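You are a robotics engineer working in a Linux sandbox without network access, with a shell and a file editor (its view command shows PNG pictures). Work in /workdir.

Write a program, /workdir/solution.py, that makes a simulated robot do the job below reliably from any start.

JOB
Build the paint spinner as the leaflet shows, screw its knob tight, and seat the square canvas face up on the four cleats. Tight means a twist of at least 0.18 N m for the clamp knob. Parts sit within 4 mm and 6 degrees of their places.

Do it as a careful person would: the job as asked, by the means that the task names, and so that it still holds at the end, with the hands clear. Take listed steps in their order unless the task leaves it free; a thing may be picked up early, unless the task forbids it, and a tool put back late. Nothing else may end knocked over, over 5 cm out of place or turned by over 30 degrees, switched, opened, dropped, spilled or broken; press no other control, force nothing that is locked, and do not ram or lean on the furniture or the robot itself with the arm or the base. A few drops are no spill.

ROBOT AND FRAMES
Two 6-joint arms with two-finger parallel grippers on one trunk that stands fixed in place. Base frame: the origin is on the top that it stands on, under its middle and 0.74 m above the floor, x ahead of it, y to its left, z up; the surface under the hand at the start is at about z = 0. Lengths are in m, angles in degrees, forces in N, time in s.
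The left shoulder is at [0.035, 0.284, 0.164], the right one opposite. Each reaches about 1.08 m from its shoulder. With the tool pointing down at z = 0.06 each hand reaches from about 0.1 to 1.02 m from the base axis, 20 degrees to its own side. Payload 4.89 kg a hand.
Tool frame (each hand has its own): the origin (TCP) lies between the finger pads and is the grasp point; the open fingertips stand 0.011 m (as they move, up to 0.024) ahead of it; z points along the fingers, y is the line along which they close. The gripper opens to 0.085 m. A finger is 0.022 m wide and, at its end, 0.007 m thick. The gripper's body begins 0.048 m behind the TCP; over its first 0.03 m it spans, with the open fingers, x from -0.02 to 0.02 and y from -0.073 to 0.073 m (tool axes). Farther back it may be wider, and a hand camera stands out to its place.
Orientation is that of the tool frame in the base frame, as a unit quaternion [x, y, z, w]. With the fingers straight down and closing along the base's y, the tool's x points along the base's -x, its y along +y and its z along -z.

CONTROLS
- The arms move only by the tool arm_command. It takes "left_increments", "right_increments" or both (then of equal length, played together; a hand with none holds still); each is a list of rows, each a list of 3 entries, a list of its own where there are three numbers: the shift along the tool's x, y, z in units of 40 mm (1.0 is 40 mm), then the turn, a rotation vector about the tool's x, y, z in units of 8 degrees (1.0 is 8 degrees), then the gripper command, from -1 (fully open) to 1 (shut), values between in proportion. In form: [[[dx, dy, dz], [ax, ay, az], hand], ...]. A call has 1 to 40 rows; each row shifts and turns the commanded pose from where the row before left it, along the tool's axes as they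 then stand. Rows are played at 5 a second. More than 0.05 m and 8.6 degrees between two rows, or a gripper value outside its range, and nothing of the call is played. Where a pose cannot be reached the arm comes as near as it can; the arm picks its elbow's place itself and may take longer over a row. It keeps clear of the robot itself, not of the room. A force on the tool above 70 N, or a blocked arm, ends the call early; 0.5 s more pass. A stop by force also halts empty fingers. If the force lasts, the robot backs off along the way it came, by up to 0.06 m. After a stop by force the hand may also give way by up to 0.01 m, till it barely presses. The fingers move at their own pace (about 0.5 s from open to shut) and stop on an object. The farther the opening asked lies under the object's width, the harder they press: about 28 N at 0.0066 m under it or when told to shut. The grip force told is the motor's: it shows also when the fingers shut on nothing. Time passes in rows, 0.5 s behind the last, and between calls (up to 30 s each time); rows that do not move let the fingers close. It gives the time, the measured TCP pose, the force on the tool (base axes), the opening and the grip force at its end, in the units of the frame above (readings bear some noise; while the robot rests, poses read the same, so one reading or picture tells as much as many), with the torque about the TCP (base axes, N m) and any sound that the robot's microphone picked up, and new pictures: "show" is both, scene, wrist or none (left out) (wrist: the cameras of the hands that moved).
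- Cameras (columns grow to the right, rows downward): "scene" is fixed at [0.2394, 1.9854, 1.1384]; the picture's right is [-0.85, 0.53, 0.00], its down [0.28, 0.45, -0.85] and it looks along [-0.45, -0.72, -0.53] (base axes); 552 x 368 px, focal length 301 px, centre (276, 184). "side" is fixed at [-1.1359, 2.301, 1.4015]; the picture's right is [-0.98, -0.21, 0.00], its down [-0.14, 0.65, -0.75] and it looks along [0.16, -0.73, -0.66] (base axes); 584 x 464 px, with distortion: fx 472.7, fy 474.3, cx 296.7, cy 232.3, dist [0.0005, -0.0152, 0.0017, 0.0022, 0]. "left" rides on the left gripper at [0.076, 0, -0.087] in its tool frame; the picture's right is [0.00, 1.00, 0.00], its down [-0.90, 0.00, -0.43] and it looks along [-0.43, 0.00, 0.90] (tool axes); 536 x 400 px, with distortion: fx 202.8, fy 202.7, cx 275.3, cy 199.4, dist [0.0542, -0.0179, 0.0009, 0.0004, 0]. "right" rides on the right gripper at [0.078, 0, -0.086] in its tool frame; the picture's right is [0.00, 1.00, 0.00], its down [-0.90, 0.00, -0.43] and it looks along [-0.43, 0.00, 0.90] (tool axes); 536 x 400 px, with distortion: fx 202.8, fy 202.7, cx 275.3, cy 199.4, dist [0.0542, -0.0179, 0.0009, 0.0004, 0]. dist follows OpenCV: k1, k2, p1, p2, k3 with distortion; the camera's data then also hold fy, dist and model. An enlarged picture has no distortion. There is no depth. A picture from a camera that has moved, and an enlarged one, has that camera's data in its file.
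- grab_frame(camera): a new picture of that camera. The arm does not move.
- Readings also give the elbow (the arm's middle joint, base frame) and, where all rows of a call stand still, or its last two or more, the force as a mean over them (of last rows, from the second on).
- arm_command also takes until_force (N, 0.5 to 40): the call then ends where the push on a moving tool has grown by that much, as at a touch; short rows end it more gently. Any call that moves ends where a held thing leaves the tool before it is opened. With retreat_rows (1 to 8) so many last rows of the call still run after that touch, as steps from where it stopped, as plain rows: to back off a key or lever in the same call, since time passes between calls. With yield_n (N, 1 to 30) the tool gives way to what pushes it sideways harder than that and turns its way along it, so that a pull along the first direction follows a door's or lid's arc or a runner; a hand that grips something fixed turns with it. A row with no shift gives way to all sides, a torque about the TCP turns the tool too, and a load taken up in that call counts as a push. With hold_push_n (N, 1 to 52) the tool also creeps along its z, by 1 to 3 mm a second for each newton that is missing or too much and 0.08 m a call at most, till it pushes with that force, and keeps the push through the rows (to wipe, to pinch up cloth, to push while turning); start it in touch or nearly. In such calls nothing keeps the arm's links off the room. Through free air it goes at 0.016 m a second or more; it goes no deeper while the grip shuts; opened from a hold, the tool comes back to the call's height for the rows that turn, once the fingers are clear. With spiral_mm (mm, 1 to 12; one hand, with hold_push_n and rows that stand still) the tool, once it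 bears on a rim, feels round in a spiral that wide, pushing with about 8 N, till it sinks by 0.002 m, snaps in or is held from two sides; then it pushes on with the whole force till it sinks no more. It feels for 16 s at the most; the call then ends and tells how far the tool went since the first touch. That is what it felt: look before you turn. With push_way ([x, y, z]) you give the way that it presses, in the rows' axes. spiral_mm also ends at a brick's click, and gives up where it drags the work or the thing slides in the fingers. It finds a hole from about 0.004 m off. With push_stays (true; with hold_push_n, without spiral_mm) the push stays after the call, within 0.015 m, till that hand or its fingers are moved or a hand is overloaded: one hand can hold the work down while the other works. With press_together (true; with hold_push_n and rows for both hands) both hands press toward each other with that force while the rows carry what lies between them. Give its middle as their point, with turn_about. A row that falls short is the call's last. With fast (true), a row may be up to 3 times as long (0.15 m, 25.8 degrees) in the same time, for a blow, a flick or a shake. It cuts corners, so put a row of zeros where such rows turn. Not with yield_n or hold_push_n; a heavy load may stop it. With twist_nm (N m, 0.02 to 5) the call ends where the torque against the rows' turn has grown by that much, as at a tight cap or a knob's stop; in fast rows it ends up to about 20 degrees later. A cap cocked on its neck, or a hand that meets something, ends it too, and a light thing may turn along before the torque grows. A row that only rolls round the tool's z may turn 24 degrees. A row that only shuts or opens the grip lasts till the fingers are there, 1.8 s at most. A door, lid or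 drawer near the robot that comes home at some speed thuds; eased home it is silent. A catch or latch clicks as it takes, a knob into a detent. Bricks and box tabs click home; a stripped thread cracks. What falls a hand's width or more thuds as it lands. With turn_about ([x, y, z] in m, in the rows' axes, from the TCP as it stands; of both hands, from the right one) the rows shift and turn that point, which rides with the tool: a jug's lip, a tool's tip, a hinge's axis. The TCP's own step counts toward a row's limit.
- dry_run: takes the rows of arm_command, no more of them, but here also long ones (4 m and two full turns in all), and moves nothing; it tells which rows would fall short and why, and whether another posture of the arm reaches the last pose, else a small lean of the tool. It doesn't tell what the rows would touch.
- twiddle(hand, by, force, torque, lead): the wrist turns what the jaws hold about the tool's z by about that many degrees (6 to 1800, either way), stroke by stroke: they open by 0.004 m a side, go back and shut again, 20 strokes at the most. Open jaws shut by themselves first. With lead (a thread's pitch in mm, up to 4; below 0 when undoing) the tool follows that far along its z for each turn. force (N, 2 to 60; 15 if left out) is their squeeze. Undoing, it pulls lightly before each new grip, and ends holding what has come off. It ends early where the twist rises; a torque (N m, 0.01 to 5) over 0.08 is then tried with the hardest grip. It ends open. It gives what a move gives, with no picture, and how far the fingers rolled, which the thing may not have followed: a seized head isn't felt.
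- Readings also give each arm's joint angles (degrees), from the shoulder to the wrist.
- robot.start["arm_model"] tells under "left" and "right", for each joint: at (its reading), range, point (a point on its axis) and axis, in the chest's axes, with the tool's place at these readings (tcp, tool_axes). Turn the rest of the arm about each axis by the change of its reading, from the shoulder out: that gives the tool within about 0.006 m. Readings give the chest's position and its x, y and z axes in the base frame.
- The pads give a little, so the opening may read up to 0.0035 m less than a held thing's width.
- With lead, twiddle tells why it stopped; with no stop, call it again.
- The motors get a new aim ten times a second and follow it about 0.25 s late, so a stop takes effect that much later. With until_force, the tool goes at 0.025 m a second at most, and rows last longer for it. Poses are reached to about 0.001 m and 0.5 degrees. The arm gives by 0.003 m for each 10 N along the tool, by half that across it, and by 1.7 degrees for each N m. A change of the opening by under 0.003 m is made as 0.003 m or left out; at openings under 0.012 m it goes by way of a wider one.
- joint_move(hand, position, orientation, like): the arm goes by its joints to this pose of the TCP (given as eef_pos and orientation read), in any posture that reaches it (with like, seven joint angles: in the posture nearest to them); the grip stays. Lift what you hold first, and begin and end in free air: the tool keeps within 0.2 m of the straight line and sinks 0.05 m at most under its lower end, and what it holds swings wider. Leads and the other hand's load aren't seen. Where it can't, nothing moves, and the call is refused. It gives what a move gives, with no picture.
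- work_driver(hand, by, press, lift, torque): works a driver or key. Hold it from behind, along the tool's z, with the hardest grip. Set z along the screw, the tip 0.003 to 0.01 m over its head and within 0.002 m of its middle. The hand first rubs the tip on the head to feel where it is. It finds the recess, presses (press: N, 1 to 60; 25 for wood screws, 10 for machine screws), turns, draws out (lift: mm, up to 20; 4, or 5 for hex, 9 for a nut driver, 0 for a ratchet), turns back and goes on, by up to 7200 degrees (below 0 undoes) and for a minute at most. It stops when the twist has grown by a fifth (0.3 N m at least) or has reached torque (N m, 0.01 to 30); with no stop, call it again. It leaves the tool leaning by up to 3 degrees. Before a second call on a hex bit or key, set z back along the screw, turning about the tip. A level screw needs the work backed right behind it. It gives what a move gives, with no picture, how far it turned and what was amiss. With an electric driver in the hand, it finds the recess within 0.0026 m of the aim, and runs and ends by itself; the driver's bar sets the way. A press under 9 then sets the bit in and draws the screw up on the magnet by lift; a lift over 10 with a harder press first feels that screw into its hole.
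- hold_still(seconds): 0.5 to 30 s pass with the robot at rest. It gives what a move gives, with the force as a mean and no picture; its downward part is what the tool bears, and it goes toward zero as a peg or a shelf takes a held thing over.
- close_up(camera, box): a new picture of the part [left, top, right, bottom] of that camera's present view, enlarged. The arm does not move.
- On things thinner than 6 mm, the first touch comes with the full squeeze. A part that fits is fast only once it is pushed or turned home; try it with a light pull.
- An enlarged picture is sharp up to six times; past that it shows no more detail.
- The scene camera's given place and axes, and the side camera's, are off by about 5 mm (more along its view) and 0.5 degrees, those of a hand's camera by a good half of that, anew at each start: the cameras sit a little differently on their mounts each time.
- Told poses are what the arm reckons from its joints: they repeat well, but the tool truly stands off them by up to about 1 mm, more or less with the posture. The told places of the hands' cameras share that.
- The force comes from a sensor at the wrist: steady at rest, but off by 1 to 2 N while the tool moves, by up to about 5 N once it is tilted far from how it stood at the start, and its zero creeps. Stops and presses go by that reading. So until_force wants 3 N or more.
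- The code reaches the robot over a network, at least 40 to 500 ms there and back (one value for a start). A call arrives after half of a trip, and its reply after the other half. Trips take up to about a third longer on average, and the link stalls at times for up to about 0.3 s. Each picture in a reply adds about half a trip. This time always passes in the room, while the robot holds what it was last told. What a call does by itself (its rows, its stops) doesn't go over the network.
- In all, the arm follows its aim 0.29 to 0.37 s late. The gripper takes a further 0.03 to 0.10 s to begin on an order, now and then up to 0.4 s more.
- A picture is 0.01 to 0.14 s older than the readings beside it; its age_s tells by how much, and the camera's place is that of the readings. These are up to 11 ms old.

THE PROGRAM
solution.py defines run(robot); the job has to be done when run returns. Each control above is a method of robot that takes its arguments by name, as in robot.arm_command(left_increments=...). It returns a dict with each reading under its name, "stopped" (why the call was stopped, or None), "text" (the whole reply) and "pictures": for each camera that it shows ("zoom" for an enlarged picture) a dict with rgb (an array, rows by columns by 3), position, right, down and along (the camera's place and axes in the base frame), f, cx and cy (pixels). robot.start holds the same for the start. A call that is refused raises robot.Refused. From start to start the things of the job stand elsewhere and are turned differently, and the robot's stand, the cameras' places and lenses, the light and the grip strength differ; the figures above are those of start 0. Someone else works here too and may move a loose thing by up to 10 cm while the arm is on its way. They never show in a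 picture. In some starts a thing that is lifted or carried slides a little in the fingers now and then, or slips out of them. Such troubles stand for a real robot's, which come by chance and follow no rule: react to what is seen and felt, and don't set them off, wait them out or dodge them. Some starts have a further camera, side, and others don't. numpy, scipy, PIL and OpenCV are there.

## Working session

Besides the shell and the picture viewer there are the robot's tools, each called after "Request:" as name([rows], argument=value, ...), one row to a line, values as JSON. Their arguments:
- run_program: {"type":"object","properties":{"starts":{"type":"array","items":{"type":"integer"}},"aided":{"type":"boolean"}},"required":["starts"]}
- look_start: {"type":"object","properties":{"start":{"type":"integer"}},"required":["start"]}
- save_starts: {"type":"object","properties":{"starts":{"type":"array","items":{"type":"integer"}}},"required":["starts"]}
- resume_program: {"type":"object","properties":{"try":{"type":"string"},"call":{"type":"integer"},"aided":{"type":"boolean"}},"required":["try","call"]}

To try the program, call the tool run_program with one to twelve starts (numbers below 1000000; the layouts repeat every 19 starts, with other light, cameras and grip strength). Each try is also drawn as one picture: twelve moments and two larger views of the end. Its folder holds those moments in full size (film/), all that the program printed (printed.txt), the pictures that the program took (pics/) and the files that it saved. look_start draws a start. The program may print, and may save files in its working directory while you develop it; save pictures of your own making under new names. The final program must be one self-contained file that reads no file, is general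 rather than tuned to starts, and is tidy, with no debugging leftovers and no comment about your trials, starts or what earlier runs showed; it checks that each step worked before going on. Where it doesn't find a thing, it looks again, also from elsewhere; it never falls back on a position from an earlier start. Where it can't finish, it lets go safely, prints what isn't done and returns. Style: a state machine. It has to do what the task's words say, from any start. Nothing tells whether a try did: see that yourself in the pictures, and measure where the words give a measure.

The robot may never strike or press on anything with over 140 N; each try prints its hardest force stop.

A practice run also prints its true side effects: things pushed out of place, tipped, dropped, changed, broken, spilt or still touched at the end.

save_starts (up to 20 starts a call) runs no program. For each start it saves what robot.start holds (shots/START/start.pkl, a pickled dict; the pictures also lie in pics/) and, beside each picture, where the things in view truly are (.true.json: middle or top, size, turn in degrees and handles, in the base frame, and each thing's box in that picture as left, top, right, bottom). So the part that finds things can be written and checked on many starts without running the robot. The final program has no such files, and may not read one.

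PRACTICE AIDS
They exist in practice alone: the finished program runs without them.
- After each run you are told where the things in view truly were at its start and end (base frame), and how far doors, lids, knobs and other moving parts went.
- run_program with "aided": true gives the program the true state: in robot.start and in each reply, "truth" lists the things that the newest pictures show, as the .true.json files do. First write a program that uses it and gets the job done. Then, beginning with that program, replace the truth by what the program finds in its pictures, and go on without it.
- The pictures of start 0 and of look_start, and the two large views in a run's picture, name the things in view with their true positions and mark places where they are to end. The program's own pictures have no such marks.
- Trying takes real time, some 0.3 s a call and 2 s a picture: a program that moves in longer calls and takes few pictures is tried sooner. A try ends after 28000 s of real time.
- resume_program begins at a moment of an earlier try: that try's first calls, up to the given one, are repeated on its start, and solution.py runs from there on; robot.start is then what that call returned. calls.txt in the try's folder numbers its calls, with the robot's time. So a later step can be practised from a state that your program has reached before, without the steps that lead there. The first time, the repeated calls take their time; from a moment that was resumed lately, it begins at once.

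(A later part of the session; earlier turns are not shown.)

View /tmp/m.png

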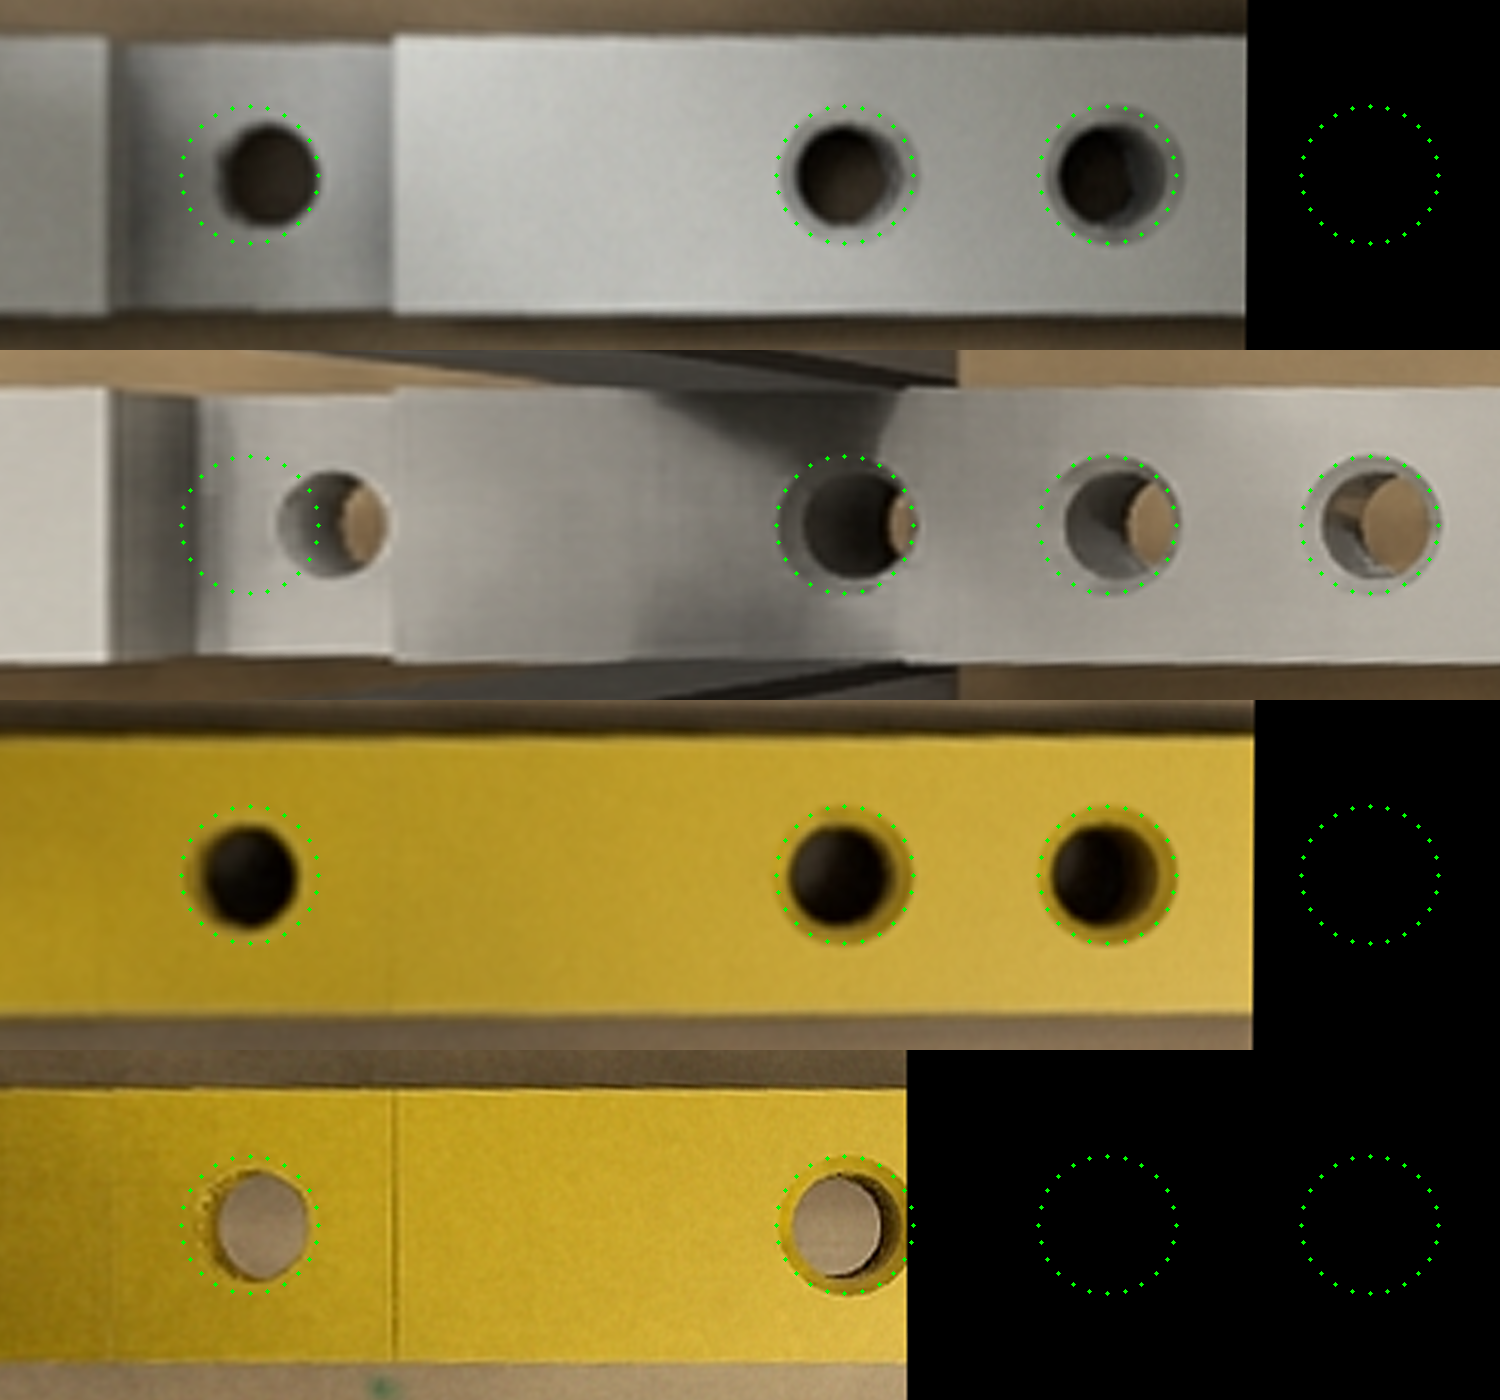

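```bash
cd /workdir; ls; wc -l src/*.py
```

```text
build.sh
dev
pics
runs
shots
solution.py
src
start0
tools
  105 src/a_head.py
  231 src/b_arm.py
  123 src/c_cam.py
  248 src/d_shapes.py
  116 src/e_fit.py
  199 src/f_scene.py
  293 src/g_plan.py
  163 src/h_pilot.py
  349 src/i_job.py
 1827 total
```

```bash
cd /workdir; cat src/a_head.py src/b_arm.py src/c_cam.py
```

```text
"""Builds the paint spinner of the leaflet, tightens its knob and seats the canvas on the cleats.

Poses are 4 x 4 matrices in the base frame, lengths are in metres, angles in degrees.  A part's own
frame has its origin in the middle of its underside and z pointing up, as it sits in the spinner.
"""
import enum
import functools
import itertools
from typing import NamedTuple

import cv2
import numpy as np
from scipy.optimize import least_squares
from scipy.spatial import ConvexHull
from scipy.spatial.distance import cdist
from scipy.spatial.transform import Rotation

MM = 0.001
UP = np.array([0.0, 0.0, 1.0])


class Trouble(Exception):
    """A step did not work out."""


class Dropped(Trouble):
    """The held part has left the fingers."""


# ---------------------------------------------------------------------------------------- geometry

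def unit(v):
    v = np.asarray(v, float)
    return v / np.maximum(np.linalg.norm(v, axis=-1, keepdims=True), 1e-12)


def norm(v):
    return float(np.linalg.norm(v))


def pose(position=(0, 0, 0), rotation=np.eye(3)):
    result = np.eye(4)
    result[:3, :3], result[:3, 3] = rotation, position
    return result


def inverse(t):
    return pose(-t[:3, :3].T @ t[:3, 3], t[:3, :3].T)


def apply(t, points):
    return np.asarray(points, float) @ t[:3, :3].T + t[:3, 3]


def shifted(t, by):
    return pose(t[:3, 3] + by, t[:3, :3])


def turn(vector):
    """The rotation matrix of a rotation vector given in degrees."""
    return cv2.Rodrigues(np.radians(np.asarray(vector, float)))[0]


def turn_vector(rotation):
    return Rotation.from_matrix(rotation).as_rotvec(degrees=True)


def heading(azimuth):
    return np.array([np.cos(np.radians(azimuth)), np.sin(np.radians(azimuth)), 0.0])


def azimuth_of(v):
    return float(np.degrees(np.arctan2(v[1], v[0])))


def angle_between(a, b):
    return float(np.degrees(np.arccos(np.clip(unit(a) @ unit(b), -1, 1))))


def swing(a, b):
    """The shortest rotation that takes direction a to direction b."""
    axis = np.cross(a, b)
    return turn(unit(axis if norm(axis) > 1e-9 else (1, 0, 0)) * angle_between(a, b))


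def wrap(angle, period=360.0):
    return (angle + period / 2) % period - period / 2


def upright(position, yaw=0.0):
    return pose(position, turn((0, 0, yaw)))


def tilt_of(t):
    return angle_between(t[:3, 2], UP)


def yaw_of(t):
    return azimuth_of(t[:3, 0])


def tool_down(yaw=0.0, pitch=0.0):
    """Fingers down, the camera looking toward `yaw`; `pitch` swings the fingertips that way too."""
    return turn((0, 0, yaw)) @ turn((0, -pitch, 0)) @ np.diag([-1.0, 1.0, -1.0])


# -------------------------------------------------------------------------------------------- arms

FULL_OPENING = 0.085
JOINTS = (0, 1, 3, 4, 5, 6)         # of the seven that are told, the third does not move


def fingertip_reach(opening):
    """How far the fingertips stand ahead of the TCP; they swing forward as they close."""
    return float(np.interp(opening, (0, 0.015, 0.03, 0.045, 0.06, 0.072, 0.085),
                           (0.024, 0.0243, 0.0237, 0.022, 0.0192, 0.016, 0.0112)))


class Kinematics:
    """Closed-form model of one six-joint arm, with its lengths taken from the robot's arm model."""

    def __init__(self, model, chest):
        points, axes = np.array(model["point"]) + chest, np.array(model["axis"])
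        across = axes[1]
        self.side = -np.sign(axes[0][2])
        self.base = points[0]
        self.upper = norm(np.cross(points[3] - points[1], across))
        self.fore = norm(np.cross(points[4] - points[3], across))
        self.offset = abs((points[5] - points[0]) @ across)
        self.wrist = abs((points[6] - points[5]) @ axes[5])
        self.hand = abs((np.array(model["tcp"]) + chest - points[5]) @ axes[6])
        self.limits = np.array(model["range"])[list(JOINTS)]

    def _plane(self, first_joint):
        ahead = heading(-self.side * first_joint)
        return ahead, self.side * np.array([ahead[1], -ahead[0], 0.0])

    def _chain(self, q):
        ahead, inward = self._plane(q[0])
        lift, bend, pitch, roll = np.radians([q[1], q[1] + q[2], q[1] + q[2] - q[3], q[4]])
        elbow = self.base + self.upper * (np.cos(lift) * UP + np.sin(lift) * ahead)
        wrist = elbow + self.fore * (np.cos(bend) * UP + np.sin(bend) * ahead)
        link = np.cos(pitch) * ahead - np.sin(pitch) * UP
        along = np.cos(roll) * inward - np.sin(roll) * (np.cos(pitch) * UP + np.sin(pitch) * ahead)
        return inward, elbow, wrist, link, along

    def forward(self, q):
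        inward, _, wrist, link, along = self._chain(q)
        x = turn(-self.side * q[5] * along) @ -link
        position = wrist + self.offset * inward + self.wrist * link + self.hand * along
        return pose(position, np.column_stack([x, np.cross(along, x), along]))

    def solve(self, tool, branch=1, margin=4.0):
        """Joint angles with the elbow up and the fifth joint of the sign `branch`, or None."""
        along = tool[:3, 2]
        centre = tool[:3, 3] - self.hand * along - self.base
        radius = norm(centre[:2])
        if radius < self.offset + 0.03:
            return None
        first = wrap(-self.side * azimuth_of(centre) - np.degrees(np.arcsin(self.offset / radius)))
        ahead, inward = self._plane(first)
        pitch = np.arctan2(-branch * along @ ahead, -branch * along[2])
        link = np.cos(pitch) * ahead - np.sin(pitch) * UP
        wrist = centre - self.wrist * link
        out, up = wrist @ ahead, wrist[2]
        cosine = (out ** 2 + up ** 2 - self.upper ** 2 - self.fore ** 2) / (2 * self.upper * self.fore)
        if abs(cosine) > 0.985:
            return None
        bend = np.arccos(cosine)
        lift = np.arctan2(out, up) - np.arctan2(self.fore * np.sin(bend), self.upper + self.fore * cosine)
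        roll = branch * np.arccos(np.clip(along @ inward, -1, 1))
        last = -self.side * np.arctan2(link @ tool[:3, 1], -link @ tool[:3, 0])
        q = np.r_[first, np.degrees([lift, bend, lift + bend - pitch, roll, last])]
        q[3] = self.limits[3, 0] + (q[3] - self.limits[3, 0]) % 360
        within = np.all(q > self.limits[:, 0] + margin) and np.all(q < self.limits[:, 1] - margin)
        return q if within else None

    def spheres(self, q):
        """The links as rows of (x, y, z, radius): those up to the elbow, and those beyond it."""
        inward, elbow, wrist, link, along = self._chain(q)
        second = wrist + self.offset * inward
        third = second + self.wrist * link

        def rods(*ends):
            return np.vstack([np.c_[np.linspace(a, b, n), np.full(n, r)] for a, b, n, r in ends])

        inner = rods((self.base * (1, 1, 0), self.base + 0.02 * UP, 5, 0.068),
                     (self.base, self.base + 0.16 * inward, 5, 0.064),
                     (self.base + 0.138 * inward, elbow + 0.138 * inward, 11, 0.054),
                     (elbow, elbow + 0.16 * inward, 4, 0.064))
        outer = rods((elbow, wrist, 11, 0.045), (wrist - 0.02 * inward, second, 5, 0.043),
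                     (second - 0.025 * link, third, 4, 0.043), (third - 0.025 * along, third + 0.14 * along, 6, 0.043))
        return inner, outer


class Arm:
    """One arm: its readings, the pose that it was last told, and its basic moves."""

    def __init__(self, rig, name):
        self.rig, self.name = rig, name
        start = rig.robot.start
        self.model = Kinematics(start["arm_model"][name], np.array(start["chest position"]))
        self.aim = self.tool
        self.opening = self.width
        self.load = None            # the part in the fingers
        self.grip = None            # its pose in the tool frame
        self.camera = Camera(self, start["pictures"][name])

    def _reading(self, key):
        return self.rig.readings[f"{self.name}_{key}"]

    @property
    def tool(self):
        return pose(self._reading("eef_pos"), Rotation.from_quat(self._reading("orientation")).as_matrix())

    @property
    def joints(self):
        return np.array(self._reading("joint angles"))[list(JOINTS)]

    @property
    def branch(self):
        return 1 if self.joints[4] >= 0 else -1

    @property
    def force(self):
        return np.array(self._reading("contact_force"))

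    @property
    def torque(self):
        return np.array(self._reading("ft_torque"))

    @property
    def width(self):
        return self._reading("width")

    @property
    def other(self):
        return next(arm for arm in self.rig.arms if arm is not self)

    def _rows(self, poses):
        jaws = float(np.clip(1 - 2 * self.opening / FULL_OPENING, -1, 1))
        steps = [inverse(a) @ b for a, b in zip([self.aim] + poses, poses)]
        return [[(s[:3, 3] / 0.04).tolist(), (turn_vector(s[:3, :3]) / 8).tolist(), jaws] for s in steps]

    def _divide(self, waypoints, step):
        poses, last = [], self.aim
        for goal in waypoints:
            shift, spin = goal[:3, 3] - last[:3, 3], turn_vector(last[:3, :3].T @ goal[:3, :3])
            count = max(1, int(np.ceil(max(norm(shift) / step, norm(spin) / 8) - 1e-6)))
            poses += [pose(last[:3, 3] + shift * k, last[:3, :3] @ turn(spin * k))
                      for k in np.arange(1, count + 1) / count]
            last = goal
        return poses

    def move(self, *waypoints, step=0.03, **options):
        """Goes straight from waypoint to waypoint; tells whether something stopped the tool."""
        poses = self._divide(waypoints, step)
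        for first in range(0, len(poses), 40):
            chunk = poses[first:first + 40]
            reply = self.rig.call("arm_command", **{f"{self.name}_increments": self._rows(chunk)}, **options)
            short = "out of reach" in reply["text"]
            self.aim = self.tool if reply["stopped"] or short or "yield_n" in options else chunk[-1]
            self.check_load()
            if short:
                raise Trouble(f"the {self.name} arm cannot reach its pose")
            if reply["stopped"]:
                return True
        return False

    def glide(self, *waypoints, step=0.03):
        """A move through free air, which nothing should stop."""
        if self.move(*waypoints, step=step):
            raise Trouble(f"the {self.name} arm was stopped on its way")
        self._rein_in(0.001, 0.5)

    def _rein_in(self, slack, angle_slack):
        """Keeps the reckoned aim within the given slack of where the tool is read to be."""
        shift = self.tool[:3, 3] - self.aim[:3, 3]
        spin = turn_vector(self.tool[:3, :3] @ self.aim[:3, :3].T)
        shift, spin = shift * (np.abs(shift) > slack), spin * (np.abs(spin) > angle_slack)
        shift, spin = shift - 0.3 * slack * np.sign(shift), spin - 0.3 * angle_slack * np.sign(spin)
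        self.aim = pose(self.aim[:3, 3] + shift, turn(spin) @ self.aim[:3, :3])
        return bool(shift.any() or spin.any())

    def settle(self, goal, step=0.015):
        """Goes to a pose in free air as exactly as the arm's steps allow."""
        for _ in range(3):
            if self.move(goal, goal, goal, step=step):
                raise Trouble(f"the {self.name} arm was stopped on its way")
            if not self._rein_in(0.00065, 0.4):
                break

    def swing_to(self, tool, joints):
        """Goes by the joints, as it must where the wrist passes through its straight posture."""
        reply = self.rig.call("joint_move", hand=self.name, position=tool[:3, 3].tolist(),
                              orientation=Rotation.from_matrix(tool[:3, :3]).as_quat().tolist(),
                              like=np.insert(joints, 2, 0.0).tolist())
        self.aim = self.tool
        self.check_load()
        if reply["stopped"]:
            raise Trouble(f"the {self.name} arm was stopped on its way")

    def jaws(self, opening):
        self.opening = opening
        self.move(self.aim)

    def steady_force(self):
        self.rig.call("hold_still", seconds=0.6)
        self.check_load()
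        return self.force

    def check_load(self):
        if self.load is not None and self.width < 0.004:
            raise Dropped(f"the {self.load.name} slipped out of the fingers")


class Rig:
    """The robot with its newest readings."""

    def __init__(self, robot):
        self.robot = robot
        self.readings = robot.start
        self.left, self.right = self.arms = [Arm(self, "left"), Arm(self, "right")]

    def call(self, control, **arguments):
        try:
            reply = getattr(self.robot, control)(**arguments)
        except self.robot.Refused as refusal:
            raise Trouble(f"{control} was refused: {refusal}") from None
        if "left_eef_pos" in reply:
            self.readings = reply
            for arm in self.arms:
                if arm.load:
                    arm.load.pose = arm.tool @ arm.grip
        return reply


# ----------------------------------------------------------------------------------------- cameras

ANY_HUE = (-60, 300)
COLOURS = {                         # ranges of hue, saturation and value
    "red": ((-20, 18), (0.47, 1), (0.1, 1)), "teal": ((135, 196), (0.2, 1), (0.08, 1)),
    "blue": ((198, 228), (0.16, 0.7), (0.1, 0.65)), "yellow": ((39, 62), (0.6, 1), (0.3, 1)),
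    "wood": ((24, 43), (0.29, 0.6), (0.2, 1)), "brass": ((33, 65), (0.27, 1), (0.12, 1)),
    "white": (ANY_HUE, (0, 0.28), (0.4, 1)), "grey": (ANY_HUE, (0, 0.3), (0.2, 1)),
    "black": (ANY_HUE, (0, 0.36), (0, 0.58))}


def contrast(rgb, blur):
    """How brightness and colour change across and down a picture, in units of its own grain."""
    tones = cv2.GaussianBlur(np.log(np.float32(rgb) + 12), (0, 0), blur)
    tones = cv2.transform(tones, blur * np.array([[0.3, 0.4, 0.3], [1, -1, 0], [0.4, 0.4, -0.8]]))
    across, down = (cv2.Scharr(tones, -1, dx, 1 - dx) / 12.8 for dx in (1, 0))
    grain = float(1.5 * np.sqrt(np.percentile((across[::3, ::3] ** 2 + down[::3, ::3] ** 2).sum(2), 35)) + 0.02)
    return across / grain, down / grain


def edge_directions(across, down):
    """Cosine and sine of twice each edge's direction; they fade where there is no edge."""
    doubled = np.dstack([(across ** 2 - down ** 2).sum(2), 2 * (across * down).sum(2)])
    return doubled / ((across ** 2 + down ** 2).sum(2, keepdims=True) + 12)


def told_pose(picture):
    axes = np.column_stack([picture["right"], picture["down"], picture["along"]])
    return pose(picture["position"], Rotation.from_matrix(axes).as_matrix())


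class View:
    """An enlarged, undistorted picture of a hand camera, with the hand's state when it was taken."""

    def __init__(self, camera, picture, opening):
        self.camera = camera
        self.rgb = np.ascontiguousarray(picture["rgb"], np.uint8)
        self.focal, self.centre = picture["f"], np.array([picture["cx"], picture["cy"]]) - 0.5
        self.told = told_pose(picture)
        self.tool = self.told @ inverse(camera.mount)
        self.fingers = fingers_at(self.tool, opening - 1.5 * MM)
        self._slopes = {}

    @property
    def pose(self):
        return self.told @ self.camera.correction

    @property
    def eye(self):
        return self.pose[:3, 3]

    def project(self, points):
        local = apply(inverse(self.pose), points)
        return self.centre + self.focal * local[..., :2] / np.maximum(local[..., 2:], 1e-4)

    def on_level(self, pixels, z):
        """Where the rays through these pixels meet the level plane at height z."""
        flat = (np.asarray(pixels, float) - self.centre) / self.focal
        rays = np.concatenate([flat, np.ones_like(flat[..., :1])], -1) @ self.pose[:3, :3].T
        return self.eye + rays * (z - self.eye[2]) / np.minimum(rays[..., 2:], -1e-3)

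    def inside(self, pixels, border=2):
        size = np.array(self.rgb.shape[1::-1])
        return np.all((pixels > border) & (pixels < size - 1 - border), axis=-1)

    def pixel_size(self, point):
        return max(apply(inverse(self.pose), point)[2], 0.03) / self.focal

    def slopes(self, blur):
        level = int(np.clip(round(2 * np.log2(blur)), 0, 5))
        if level not in self._slopes:
            self._slopes[level] = contrast(self.rgb, 2 ** (level / 2))
        return self._slopes[level]

    def hsv(self):
        hsv = cv2.cvtColor(cv2.GaussianBlur(np.float32(self.rgb) / 255, (0, 0), 0.9), cv2.COLOR_RGB2HSV)
        hsv[..., 0] = (hsv[..., 0] + 60) % 360 - 60
        return hsv

    def rings(self):
        return ring_hints(self)

    def mask(self, colour):
        low, high = np.float32(COLOURS[colour]).T
        return cv2.inRange(self.hsv, low, high) // 255


class Camera:
    """A hand camera; `correction` is how it truly sits on its mount."""

    def __init__(self, arm, picture):
        self.arm = arm
        self.mount = inverse(arm.tool) @ told_pose(picture)
        self.correction = np.eye(4)
        self.size = np.array(picture["rgb"].shape[1::-1])
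        self.focal, self.centre = picture["f"], np.array([picture["cx"], picture["cy"]])
        self.radial = np.asarray(picture.get("dist", (0, 0)))[:2]

    def _enlarge(self, middle, share):
        half = self.size * np.clip(share, 1 / 6, 0.98) / 2
        middle = np.clip(middle, half, self.size - half)
        box = [int(round(v)) for v in (*(middle - half), *(middle + half))]
        reply = self.arm.rig.call("close_up", camera=self.arm.name, box=box)
        return View(self, reply["pictures"]["zoom"], self.arm.width)

    def look_at(self, points, margin=0.008):
        """A view that just takes in these points and a margin around them."""
        local = apply(inverse(self.arm.tool @ self.mount @ self.correction), np.atleast_2d(points))
        depth = np.maximum(local[:, 2:], 0.03)
        flat = local[:, :2] / depth
        r2 = np.minimum((flat ** 2).sum(1, keepdims=True), 2.5)
        pixels = self.centre + self.focal * flat * (1 + self.radial[0] * r2 + self.radial[1] * r2 ** 2)
        pad = self.focal * margin / depth
        low, high = np.clip((pixels - pad).min(0), 0, self.size), np.clip((pixels + pad).max(0), 0, self.size)
        return self._enlarge((low + high) / 2, ((high - low) / self.size).max())

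    def look_wide(self):
        """A view of the widest stretch that the fingers leave free."""
        return self._enlarge(np.array([self.centre[0], 0]), 0.58)
```

```bash
cd /workdir; cat src/d_shapes.py src/e_fit.py
```

```text
# ------------------------------------------------------------------------------------------ shapes

class Solid:
    """A convex body, given by its corners."""

    def __init__(self, corners):
        hull = ConvexHull(corners)
        self.corners, self.triangles = hull.points[hull.vertices], hull.points[hull.simplices]
        self.planes = hull.equations[np.unique(hull.equations.round(4), axis=0, return_index=True)[1]]
        self.middle = (self.corners.min(0) + self.corners.max(0)) / 2
        self.radius = np.linalg.norm(self.corners - self.middle, axis=1).max()

    def distance(self, points):
        """A lower bound of each point's distance; it is negative inside."""
        return (points @ self.planes[:, :3].T + self.planes[:, 3]).max(1)

    def hides(self, points, eye, grown):
        """Which points the body, grown all round by so much, hides from the eye."""
        here = points @ self.planes[:, :3].T + self.planes[:, 3] - grown
        slope = self.planes[:, :3] @ eye + self.planes[:, 3] - grown - here
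        crossing = -here / np.where(np.abs(slope) < 1e-12, 1e-12, slope)
        enters = np.where(slope <= -1e-12, crossing, 0).max(1, initial=0)
        return enters < np.where(slope > -1e-12, crossing, 1).min(1, initial=1)

    def edges(self):
        touches = np.abs(self.corners @ self.planes[:, :3].T + self.planes[:, 3]) < 1e-6
        return [(self.corners[a], self.corners[b]) for a, b in itertools.combinations(range(len(touches)), 2)
                if (touches[a] & touches[b]).sum() >= 2]

    def skin(self, spacing):
        """Points all over the surface."""
        points = [self.corners]
        for a, b, c in self.triangles:
            n = int(np.ceil(max(norm(b - a), norm(c - a), norm(c - b)) / spacing * 1.3))
            i, j = np.nonzero(np.add.outer(np.arange(n + 1), np.arange(n + 1)) <= n)
            points.append(a + np.outer(i / n, b - a) + np.outer(j / n, c - a))
        points = np.vstack(points)
        return points[np.unique(np.round(points / (0.7 * spacing)), axis=0, return_index=True)[1]]


def block(xs, ys, zs):
    """A box between the given bounds, in millimetres like the solids below."""
    return Solid(np.array(list(itertools.product(xs, ys, zs))) * MM)


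def prism(outline, ends, axis=2):
    return Solid(np.array([np.insert(np.array(corner, float), axis, end) for corner in outline for end in ends]) * MM)


def lathe(profile, at=(0, 0), sides=24):
    """A turned body; the profile lists (radius, height)."""
    rim = np.array([heading(a) for a in np.arange(sides) * 360 / sides])
    return Solid(np.vstack([rim * r + (*at, z) for r, z in profile]) * MM)


class Shape:
    """A rigid thing as convex solids, with the edges that show in pictures.

    `turned` are profiles about its z axis, `blocks` solids with sharp edges, `bulk` solids whose
    edges do not show; `rings` (x, radius, z) and `lines` are further edges, all in millimetres.
    """

    def __init__(self, name, colour=None, turned=(), blocks=(), bulk=(), rings=(), lines=(), symmetry=0):
        self.name, self.colour, self.symmetry = name, colour, symmetry
        self.solids = [lathe(profile) for profile in turned] + list(blocks) + list(bulk)
        self.corners = np.vstack([solid.corners for solid in self.solids])
        self.middle = (self.corners.min(0) + self.corners.max(0)) / 2
        self.height = self.corners[:, 2].max()
        self.radius = np.linalg.norm(self.corners - self.middle, axis=1).max()
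        spacing = np.clip(self.radius / 14, 1.5 * MM, 4 * MM)
        points, tangents, flanks = [np.empty((0, 3))], [np.empty((0, 3))], [np.empty((0, 3))]
        for x, r, z in np.array(list(rings) + [(0, *p) for profile in turned for p in profile]).reshape(-1, 3) * MM:
            count = max(16, int(2 * np.pi * r / spacing))
            rim = np.array([heading(a) for a in np.arange(count) * 360 / count])
            points.append(rim * r + (x, 0, z))
            tangents.append(np.cross(UP, rim))
        for a, b in [edge for solid in blocks for edge in solid.edges()] + list(np.array(lines) * MM):
            points.append(self._spread(a, b, spacing))
            tangents.append(np.tile(unit(b - a), (len(points[-1]), 1)))
        for profile in turned:
            for a, b in zip(np.array(profile[:-1]) * MM, np.array(profile[1:]) * MM):
                along = self._spread(a, b, spacing)
                flanks.append(np.c_[along, np.full(len(along), (b[0] - a[0]) / (b[1] - a[1]))])
        self.points, self.tangents, self.flanks = np.vstack(points), np.vstack(tangents), np.vstack(flanks)

    @staticmethod
    def _spread(a, b, spacing):
        count = int(round(norm(b - a) / spacing))
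        return a + np.outer((np.arange(count) + 0.5) / max(count, 1), b - a)

    def skin(self):
        return np.vstack([solid.skin(0.012 if self.radius > 0.06 else 0.008) for solid in self.solids])

    def outline(self, eye):
        """The points of its edges that show from this eye, and the edges' directions, in its frame."""
        r, z, slope = self.flanks.T
        cosine = (r + slope * (eye[2] - z)) / max(norm(eye[:2]), 1e-6)
        r, z, slope, cosine = (np.tile(v[np.abs(cosine) < 0.95], 2) for v in (r, z, slope, cosine))
        angle = np.arctan2(eye[1], eye[0]) + np.arccos(cosine) * np.repeat((-1, 1), len(r) // 2)
        rim = np.c_[np.cos(angle), np.sin(angle), 0 * angle]
        points = np.vstack([self.points, rim * r[:, None] + np.outer(z, UP)])
        tangents = np.vstack([self.tangents, unit(rim * slope[:, None] + UP)])
        shows = ~self.hides(points, eye, -0.06 * MM)
        return points[shows], tangents[shows]

    def hides(self, points, eye, grown):
        hidden, rays = np.zeros(len(points), bool), unit(points - eye)
        for solid in self.solids:
            to = solid.middle - eye
            near = ~hidden & (to @ to - (rays @ to) ** 2 < (solid.radius + 2 * abs(grown)) ** 2)
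            if near.any():
                hidden[near] = solid.hides(points[near], eye, grown)
        return hidden

    def distance(self, points):
        return np.min([solid.distance(points) for solid in self.solids], axis=0)


CLEAT_HOLE = 68.6 * MM              # from the middle of an arm to its second hole
ARM_HOLES = (47.6, 68.6, 89.6, 110.6)
THREAD_PITCH = 1.25                 # mm


def arm_shape(name, colour, notch_up):
    low, high = (0, 6) if notch_up else (6, 12)
    face = 12 if notch_up else 0
    sides = [((-122, 12 - face), (122, 12 - face)), ((-11.5, 6), (11.5, 6))]
    sides += [((s * x, z), (s * x2, z2)) for s in (-1, 1)
              for x, z, x2, z2 in ((11.5, face, 122, face), (122, 0, 122, 12), (11.5, 6, 11.5, face))]
    lines = [((x, y, z), (x2, y, z2)) for y in (-11, 11) for (x, z), (x2, z2) in sides]
    lines += [((s * x, -11, z), (s * x, 11, z)) for s in (-1, 1) for x, z in ((122, 0), (122, 12), (11.5, face))]
    return Shape(name, colour, symmetry=180, lines=lines,
                 bulk=[block((-122, -11.5), (-11, 11), (0, 12)), block((11.5, 122), (-11, 11), (0, 12)),
                       block((-12, 12), (-11, 11), (low, high))],
                 rings=[(s * x, r, z) for s in (-1, 1) for x in ARM_HOLES for r, z in ((5.5, 12), (4.3, 0))]
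                 + [(0, 4.5, high), (0, 5.7, low)])


def square(half, z):
    corners = [(-half, -half, z), (half, -half, z), (half, half, z), (-half, half, z)]
    return list(zip(corners, corners[1:] + corners[:1]))


FOOT = Shape("foot", "blue", turned=[[(67.5, 0), (67.5, 7), (30, 19)], [(17, 19), (17, 24)],
                                     [(6, 24), (6, 54.5), (4.5, 56)]])
SPINDLE_TIP = Shape("spindle", turned=[[(6, 54.5), (4.5, 56)]])
BEARING = Shape("bearing", "grey", turned=[[(15.9, 0), (15.9, 10)]],
                rings=[(0, 7.2, 0), (0, 15.9, 3.4), (0, 15.9, 6.6), (0, 7.2, 10)])
LUG = np.array([(x, y, z) for near, z in ((11.5, 32), (11.5, 39.7), (13.3, 42.5))
                for x, y in ((near, near), (near, 26.1), (26.1, near))]) * MM
HUB = Shape("hub", "teal", symmetry=90, rings=[(0, 7.5, 0)],
            turned=[[(14.8, 0), (14.8, 25.5)], [(29, 25.5), (29, 32)], [(4, 32), (4, 58.5), (3.1, 59.5)]],
            blocks=[Solid(LUG * (a, b, 1)) for a in (-1, 1) for b in (-1, 1)])
LOWER_ARM = arm_shape("lower arm", "white", notch_up=True)
UPPER_ARM = arm_shape("upper arm", "yellow", notch_up=False)
WASHER = Shape("washer", "brass", turned=[[(15, 0), (15.5, 0.5), (15.5, 3.5), (15, 4)]],
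               rings=[(0, 5.5, 0), (0, 5.5, 4)])
KNOB = Shape("knob", "black", turned=[[(9, 0), (9, 4.6)], [(17.6, 4.6), (17.3, 16)]], rings=[(0, 5.2, 0), (0, 4.3, 16)])
CLEAT = Shape("cleat", "red", turned=[[(2.5, 0), (3.9, 1.7), (3.9, 12)], [(9.2, 12), (9.2, 35.1)],
                                      [(13.4, 35.1), (13.2, 38.3)], [(4.9, 38.3), (4.9, 45.6), (2, 48.4)]])
CANVAS = Shape("canvas", "white", symmetry=90, blocks=[block((-75.6, 75.6), (-75.6, 75.6), (0, 17))],
               lines=square(55, 0))

BOARD_SIZE = np.array([330, 820, 9]) * MM
WASHER_STAND = np.array([-110, -180, 17]) * MM
RACK = pose(np.array([93.5, -250, 85]) * MM, turn((0, 0, -90)) @ turn((90, 0, 0)))       # how the board's rack holds the canvas
BOARD = Shape("board", blocks=[block((-165, 165), (-410, 410), (0, 9))],
              bulk=[lathe([(12.5, 9), (12.5, 21)], (-30, y), 8) for y in (-170, -225, -280, -335)]
              + [lathe([(6, 9), (6, 34)], (-100, 290), 8), lathe([(11, 9), (11, 17), (3, 28)], (-110, -180), 8)]
              + [block((x, x + 8), (-300, -200), (9, 34)) for x in (67.5, 94.5)])
LEAFLETS = Shape("leaflets", bulk=[prism([(168, 0), (168, 8), (345, 270), (385, 270), (385, 0)], (-275, 760), axis=1)])
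ROOM = Shape("room", bulk=[block((-450, 400), (-800, 900), (-500, 0)), block((375, 900), (-1500, 1500), (0, 1500)),
                           block((-1200, 900), (-1300, -745), (0, 1500))])
MAST = Shape("camera mast", bulk=[lathe([(48, 0), (48, 45), (35, 95)], sides=12), block((-75, 88), (-32, 32), (90, 135)),
                                  prism([(-22, 100), (28, 100), (-90, 950), (-150, 950)], (-24, 24), axis=1)])


@functools.cache
def finger_shape(opening):
    """The fingers and the palm in the tool frame, opened to so many whole millimetres."""
    half, tip = opening / 2, fingertip_reach(opening * MM) / MM
    knuckle = np.interp(opening, (0, 45, 85), (62, 68, 69)), np.interp(opening, (0, 45, 85), (-69, -80, -93))
    pad = [(half, tip), (half + 7.5, tip), (half + 7.5, tip - 38), (half, tip - 38)]
    joint = [(half + y, tip - z) for y, z in ((2, 20), (9, 20), (31, 46), (31, 56), (2, 52))]
    link = [(half + 2, tip - 39), (half + 13, tip - 39), (half + 14, tip - 48), (19, -82), (6, -76)]
    lever = [(half + 19, tip - 50), (half + 31, tip - 50), knuckle, (30, -92), (30, -76)]
    fingers = [prism([(side * y, z) for y, z in outline], (-x, x), axis=0)
               for side in (-1, 1) for outline, x in ((pad, 11), (joint, 13.5), (link, 19.5), (lever, 14))]
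    return Shape("fingers", bulk=fingers + [block((-35, 35), (-39, 39), (-105, -68))])


WRIST = Shape("wrist and camera", bulk=[
    lathe([(40, -160), (40, -95)], sides=12), block((-57, -36), (-18, 18), (-124, -75)),
    prism([(62, -92), (88, -78), (102, -104), (38, -134), (38, -116)], (-15, 15), axis=1)])


class Thing:
    """A shape at a pose; the pose is None while it is not known."""

    def __init__(self, shape, place=None):
        self.shape, self.name, self.pose = shape, shape.name, place

    @property
    def middle(self):
        return apply(self.pose, self.shape.middle)

    @property
    def corners(self):
        return apply(self.pose, self.shape.corners)

    def hides(self, points, eye, grown=0.7 * MM):
        back = inverse(self.pose)
        return self.shape.hides(apply(back, points), apply(back, eye), grown)

    def distance(self, points):
        return self.shape.distance(apply(inverse(self.pose), points))


class Group:
    """Things that keep their places to each other, to be fitted as one shape."""

    def __init__(self, things):
        self.things, self.middle = things, things[0].middle

    def outline(self, eye):
        pieces = []
        for thing in self.things:
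            points, tangents = thing.shape.outline(apply(inverse(thing.pose), eye))
            piece = np.c_[apply(thing.pose, points), tangents @ thing.pose[:3, :3].T]
            for other in self.things:
                if other is not thing:
                    piece = piece[~other.hides(piece[:, :3], eye, -0.06 * MM)]
            pieces.append(piece)
        return np.hsplit(np.vstack(pieces), 2)


def most_like(shape, place, model):
    """Of the poses in which a shape looks just as at `place`, the one turned most like `model`."""
    relative = place[:3, :3].T @ model[:3, :3]
    spin = np.degrees(np.arctan2(relative[1, 0] - relative[0, 1], relative[0, 0] + relative[1, 1]))
    return place @ upright((0, 0, 0), spin - wrap(spin, shape.symmetry) if shape.symmetry else spin)


def fingers_at(tool, opening):
    return Thing(finger_shape(int(np.clip(round(opening / MM), 0, 85))), tool)


# ---------------------------------------------------------------------------- fitting shapes to views

def sample(image, pixels):
    grid = np.ascontiguousarray(pixels, np.float32)
    return cv2.remap(image, grid, None, cv2.INTER_LINEAR, borderMode=cv2.BORDER_CONSTANT)


def showing(view, shape, place, screens=()):
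    """The edge points of a shape that show in a view, their pixels, and the edges' normals there."""
    points, tangents = shape.outline(apply(inverse(place), view.eye))
    points, tangents = apply(place, points), tangents @ place[:3, :3].T
    pixels = view.project(points)
    keep = view.inside(pixels)
    for screen in (view.fingers, *screens):
        keep[keep] = ~screen.hides(points[keep], view.eye)
    along = unit(view.project(points[keep] + 1e-4 * tangents[keep]) - pixels[keep])
    return points[keep], pixels[keep], along[:, ::-1] * (1, -1)


def nearest_edges(view, pixels, normals, reach):
    """How far along each normal the likeliest edge lies, in pixels, and how sure it is (0 to 1)."""
    blur = max(1.0, reach / 5)
    offsets = np.linspace(-reach - 1, reach + 1, 2 * int(reach / blur * 1.3 + 2) + 1)
    across, down = (sample(slope, pixels[:, None] + offsets[:, None] * normals[:, None]) for slope in view.slopes(blur))
    nx, ny = normals[:, :1, None], normals[:, 1:, None]
    step, skew = np.linalg.norm(across * nx + down * ny, axis=2), np.linalg.norm(down * nx - across * ny, axis=2)
    before, here, after = step[:, :-2], step[:, 1:-1], step[:, 2:]
    strength = np.maximum(here - 1.5 * skew[:, 1:-1] - 0.6, 0) * (here > before) * (here >= after)
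    sureness = strength / (strength + 1.5)
    best = np.arange(len(pixels)), np.argmax(sureness * np.exp(-(offsets[1:-1] / reach) ** 2), axis=1)
    between = (after - before)[best] / np.maximum(2 * (2 * here - before - after)[best], 1e-6)
    return offsets[1:-1][best[1]] + np.clip(between, -0.5, 0.5) * (offsets[1] - offsets[0]), sureness[best]


def edge_planes(view, shape, place, screens, reach):
    """Edge points, the planes through the eye in which they are seen to lie, and the sureness."""
    points, pixels, normals = showing(view, shape, place, screens)
    if len(points) < 4:
        return np.empty((0, 3)), np.empty((0, 4)), np.empty(0)
    offsets, sureness = nearest_edges(view, pixels, normals, max(2.5, reach / view.pixel_size(points.mean(0))))
    level = ((pixels - view.centre) * normals).sum(1) + offsets
    planes = unit(np.c_[normals, -level / view.focal]) @ view.pose[:3, :3].T
    return points, np.c_[planes, -planes @ view.eye], sureness


class Fit:
    """Where a shape fits the edges in some views, and the `share` of its edges that lie on theirs.

    `leeway` tells how far it may plausibly be from the guess: three shifts and three turns, along
    and about the columns of `axes`.
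    """

    def __init__(self, views, shape, guess, leeway, screens=(), reach=1.5 * MM, axes=np.eye(3)):
        self.pose = guess
        pivot = apply(guess, shape.middle)
        scale = np.kron(np.eye(2), axes) * np.r_[leeway[:3], np.radians(leeway[3:])]
        finest = max(0.45 * MM, 2 * min(view.pixel_size(pivot) for view in views))
        change = np.zeros(6)
        for span in (*np.geomspace(max(reach, finest), finest, 4 + int(reach / (1.5 * MM))), finest):
            found = [edge_planes(view, shape, self.pose, screens, span) for view in views]
            points, planes, sureness = (np.concatenate(column) for column in zip(*found))
            points = apply(inverse(self.pose), points)
            for _ in range(4):
                placed = apply(self.pose, points)
                misses = (placed * planes[:, :3]).sum(1) + planes[:, 3]
                weights = sureness / (1 + (3 * misses / span) ** 2) * 400 / finest ** 2 / max(len(points), 100)
                slopes = np.c_[planes[:, :3], np.cross(placed - apply(self.pose, shape.middle), planes[:, :3])] @ scale
                change -= np.linalg.solve(slopes.T * weights @ slopes + np.eye(6), slopes.T @ (weights * misses) + change)
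                shift, spin = np.split(scale @ change, 2)
                self.pose = pose(pivot + shift, turn(np.degrees(spin))) @ shifted(guess, -pivot)
        self.count = len(points)
        self.share = float(np.sum(np.minimum(3 * sureness, 1) * np.exp(-(misses / finest) ** 2)) / max(len(points), 30))


def search(view, shape, guesses, reach, screens=(), keep=1, level=True):
    """Shifts each guess by up to `reach` to where its edges run like the picture's; gives the best."""
    middle = apply(guesses[0], shape.middle)
    cell = max(1.0, max(0.6 * MM, reach / 25) / view.pixel_size(middle))
    steps = int(np.ceil(reach / view.pixel_size(middle) / cell))
    runs = cv2.resize(edge_directions(*view.slopes(0.6 * cell)), None, None, 1 / cell, 1 / cell, cv2.INTER_AREA)
    runs = np.pad(runs.transpose(2, 0, 1), ((0, 0), (steps, steps + 2), (steps, steps + 2)))
    windows = np.lib.stride_tricks.sliding_window_view(runs, (2 * steps + 1,) * 2, axis=(1, 2))
    results = []
    for guess in guesses:
        _, pixels, normals = showing(view, shape, guess, screens)
        column, row = ((pixels + 0.5) / cell).astype(int).T
        nx, ny = np.float32(normals.T)
        score = np.tensordot(np.array([nx ** 2 - ny ** 2, 2 * nx * ny]), windows[:, row, column]) / max(len(nx), 30)
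        offset = (np.array(np.unravel_index(score.argmax(), score.shape))[::-1] - steps) * cell
        middle = apply(guess, shape.middle)
        if level:
            shift = view.on_level(view.project(middle) + offset, middle[2]) - middle
        else:
            shift = view.pose[:3, :2] @ offset * view.pixel_size(middle)
        results.append((score.max(), shifted(guess, shift)))
    return [place for _, place in sorted(results, key=lambda result: -result[0])[:keep]]


def silhouette(view, thing):
    mask = np.zeros(view.rgb.shape[:2], np.uint8)
    for solid in thing.shape.solids:
        pixels = np.clip(view.project(apply(thing.pose, solid.corners)), -5000, 5000)
        cv2.fillConvexPoly(mask, cv2.convexHull(np.int32(pixels.round())), 1)
    return mask


def merit(view, shape, fit, screens=()):
    """How well a fit is borne out (0 to 1): by its edges, its colour, and how much of it shows."""
    area = silhouette(view, Thing(shape, fit.pose))
    for screen in (view.fingers, *screens):
        area[silhouette(view, screen) > 0] = 0
    coloured = (area & view.mask(shape.colour)).sum() / max(area.sum(), 1)
    shown = fit.count / max(len(shape.outline(apply(inverse(fit.pose), view.eye))[0]), 1)
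    return fit.share * min(1.0, coloured / 0.55) * min(1.0, shown / 0.6)
```

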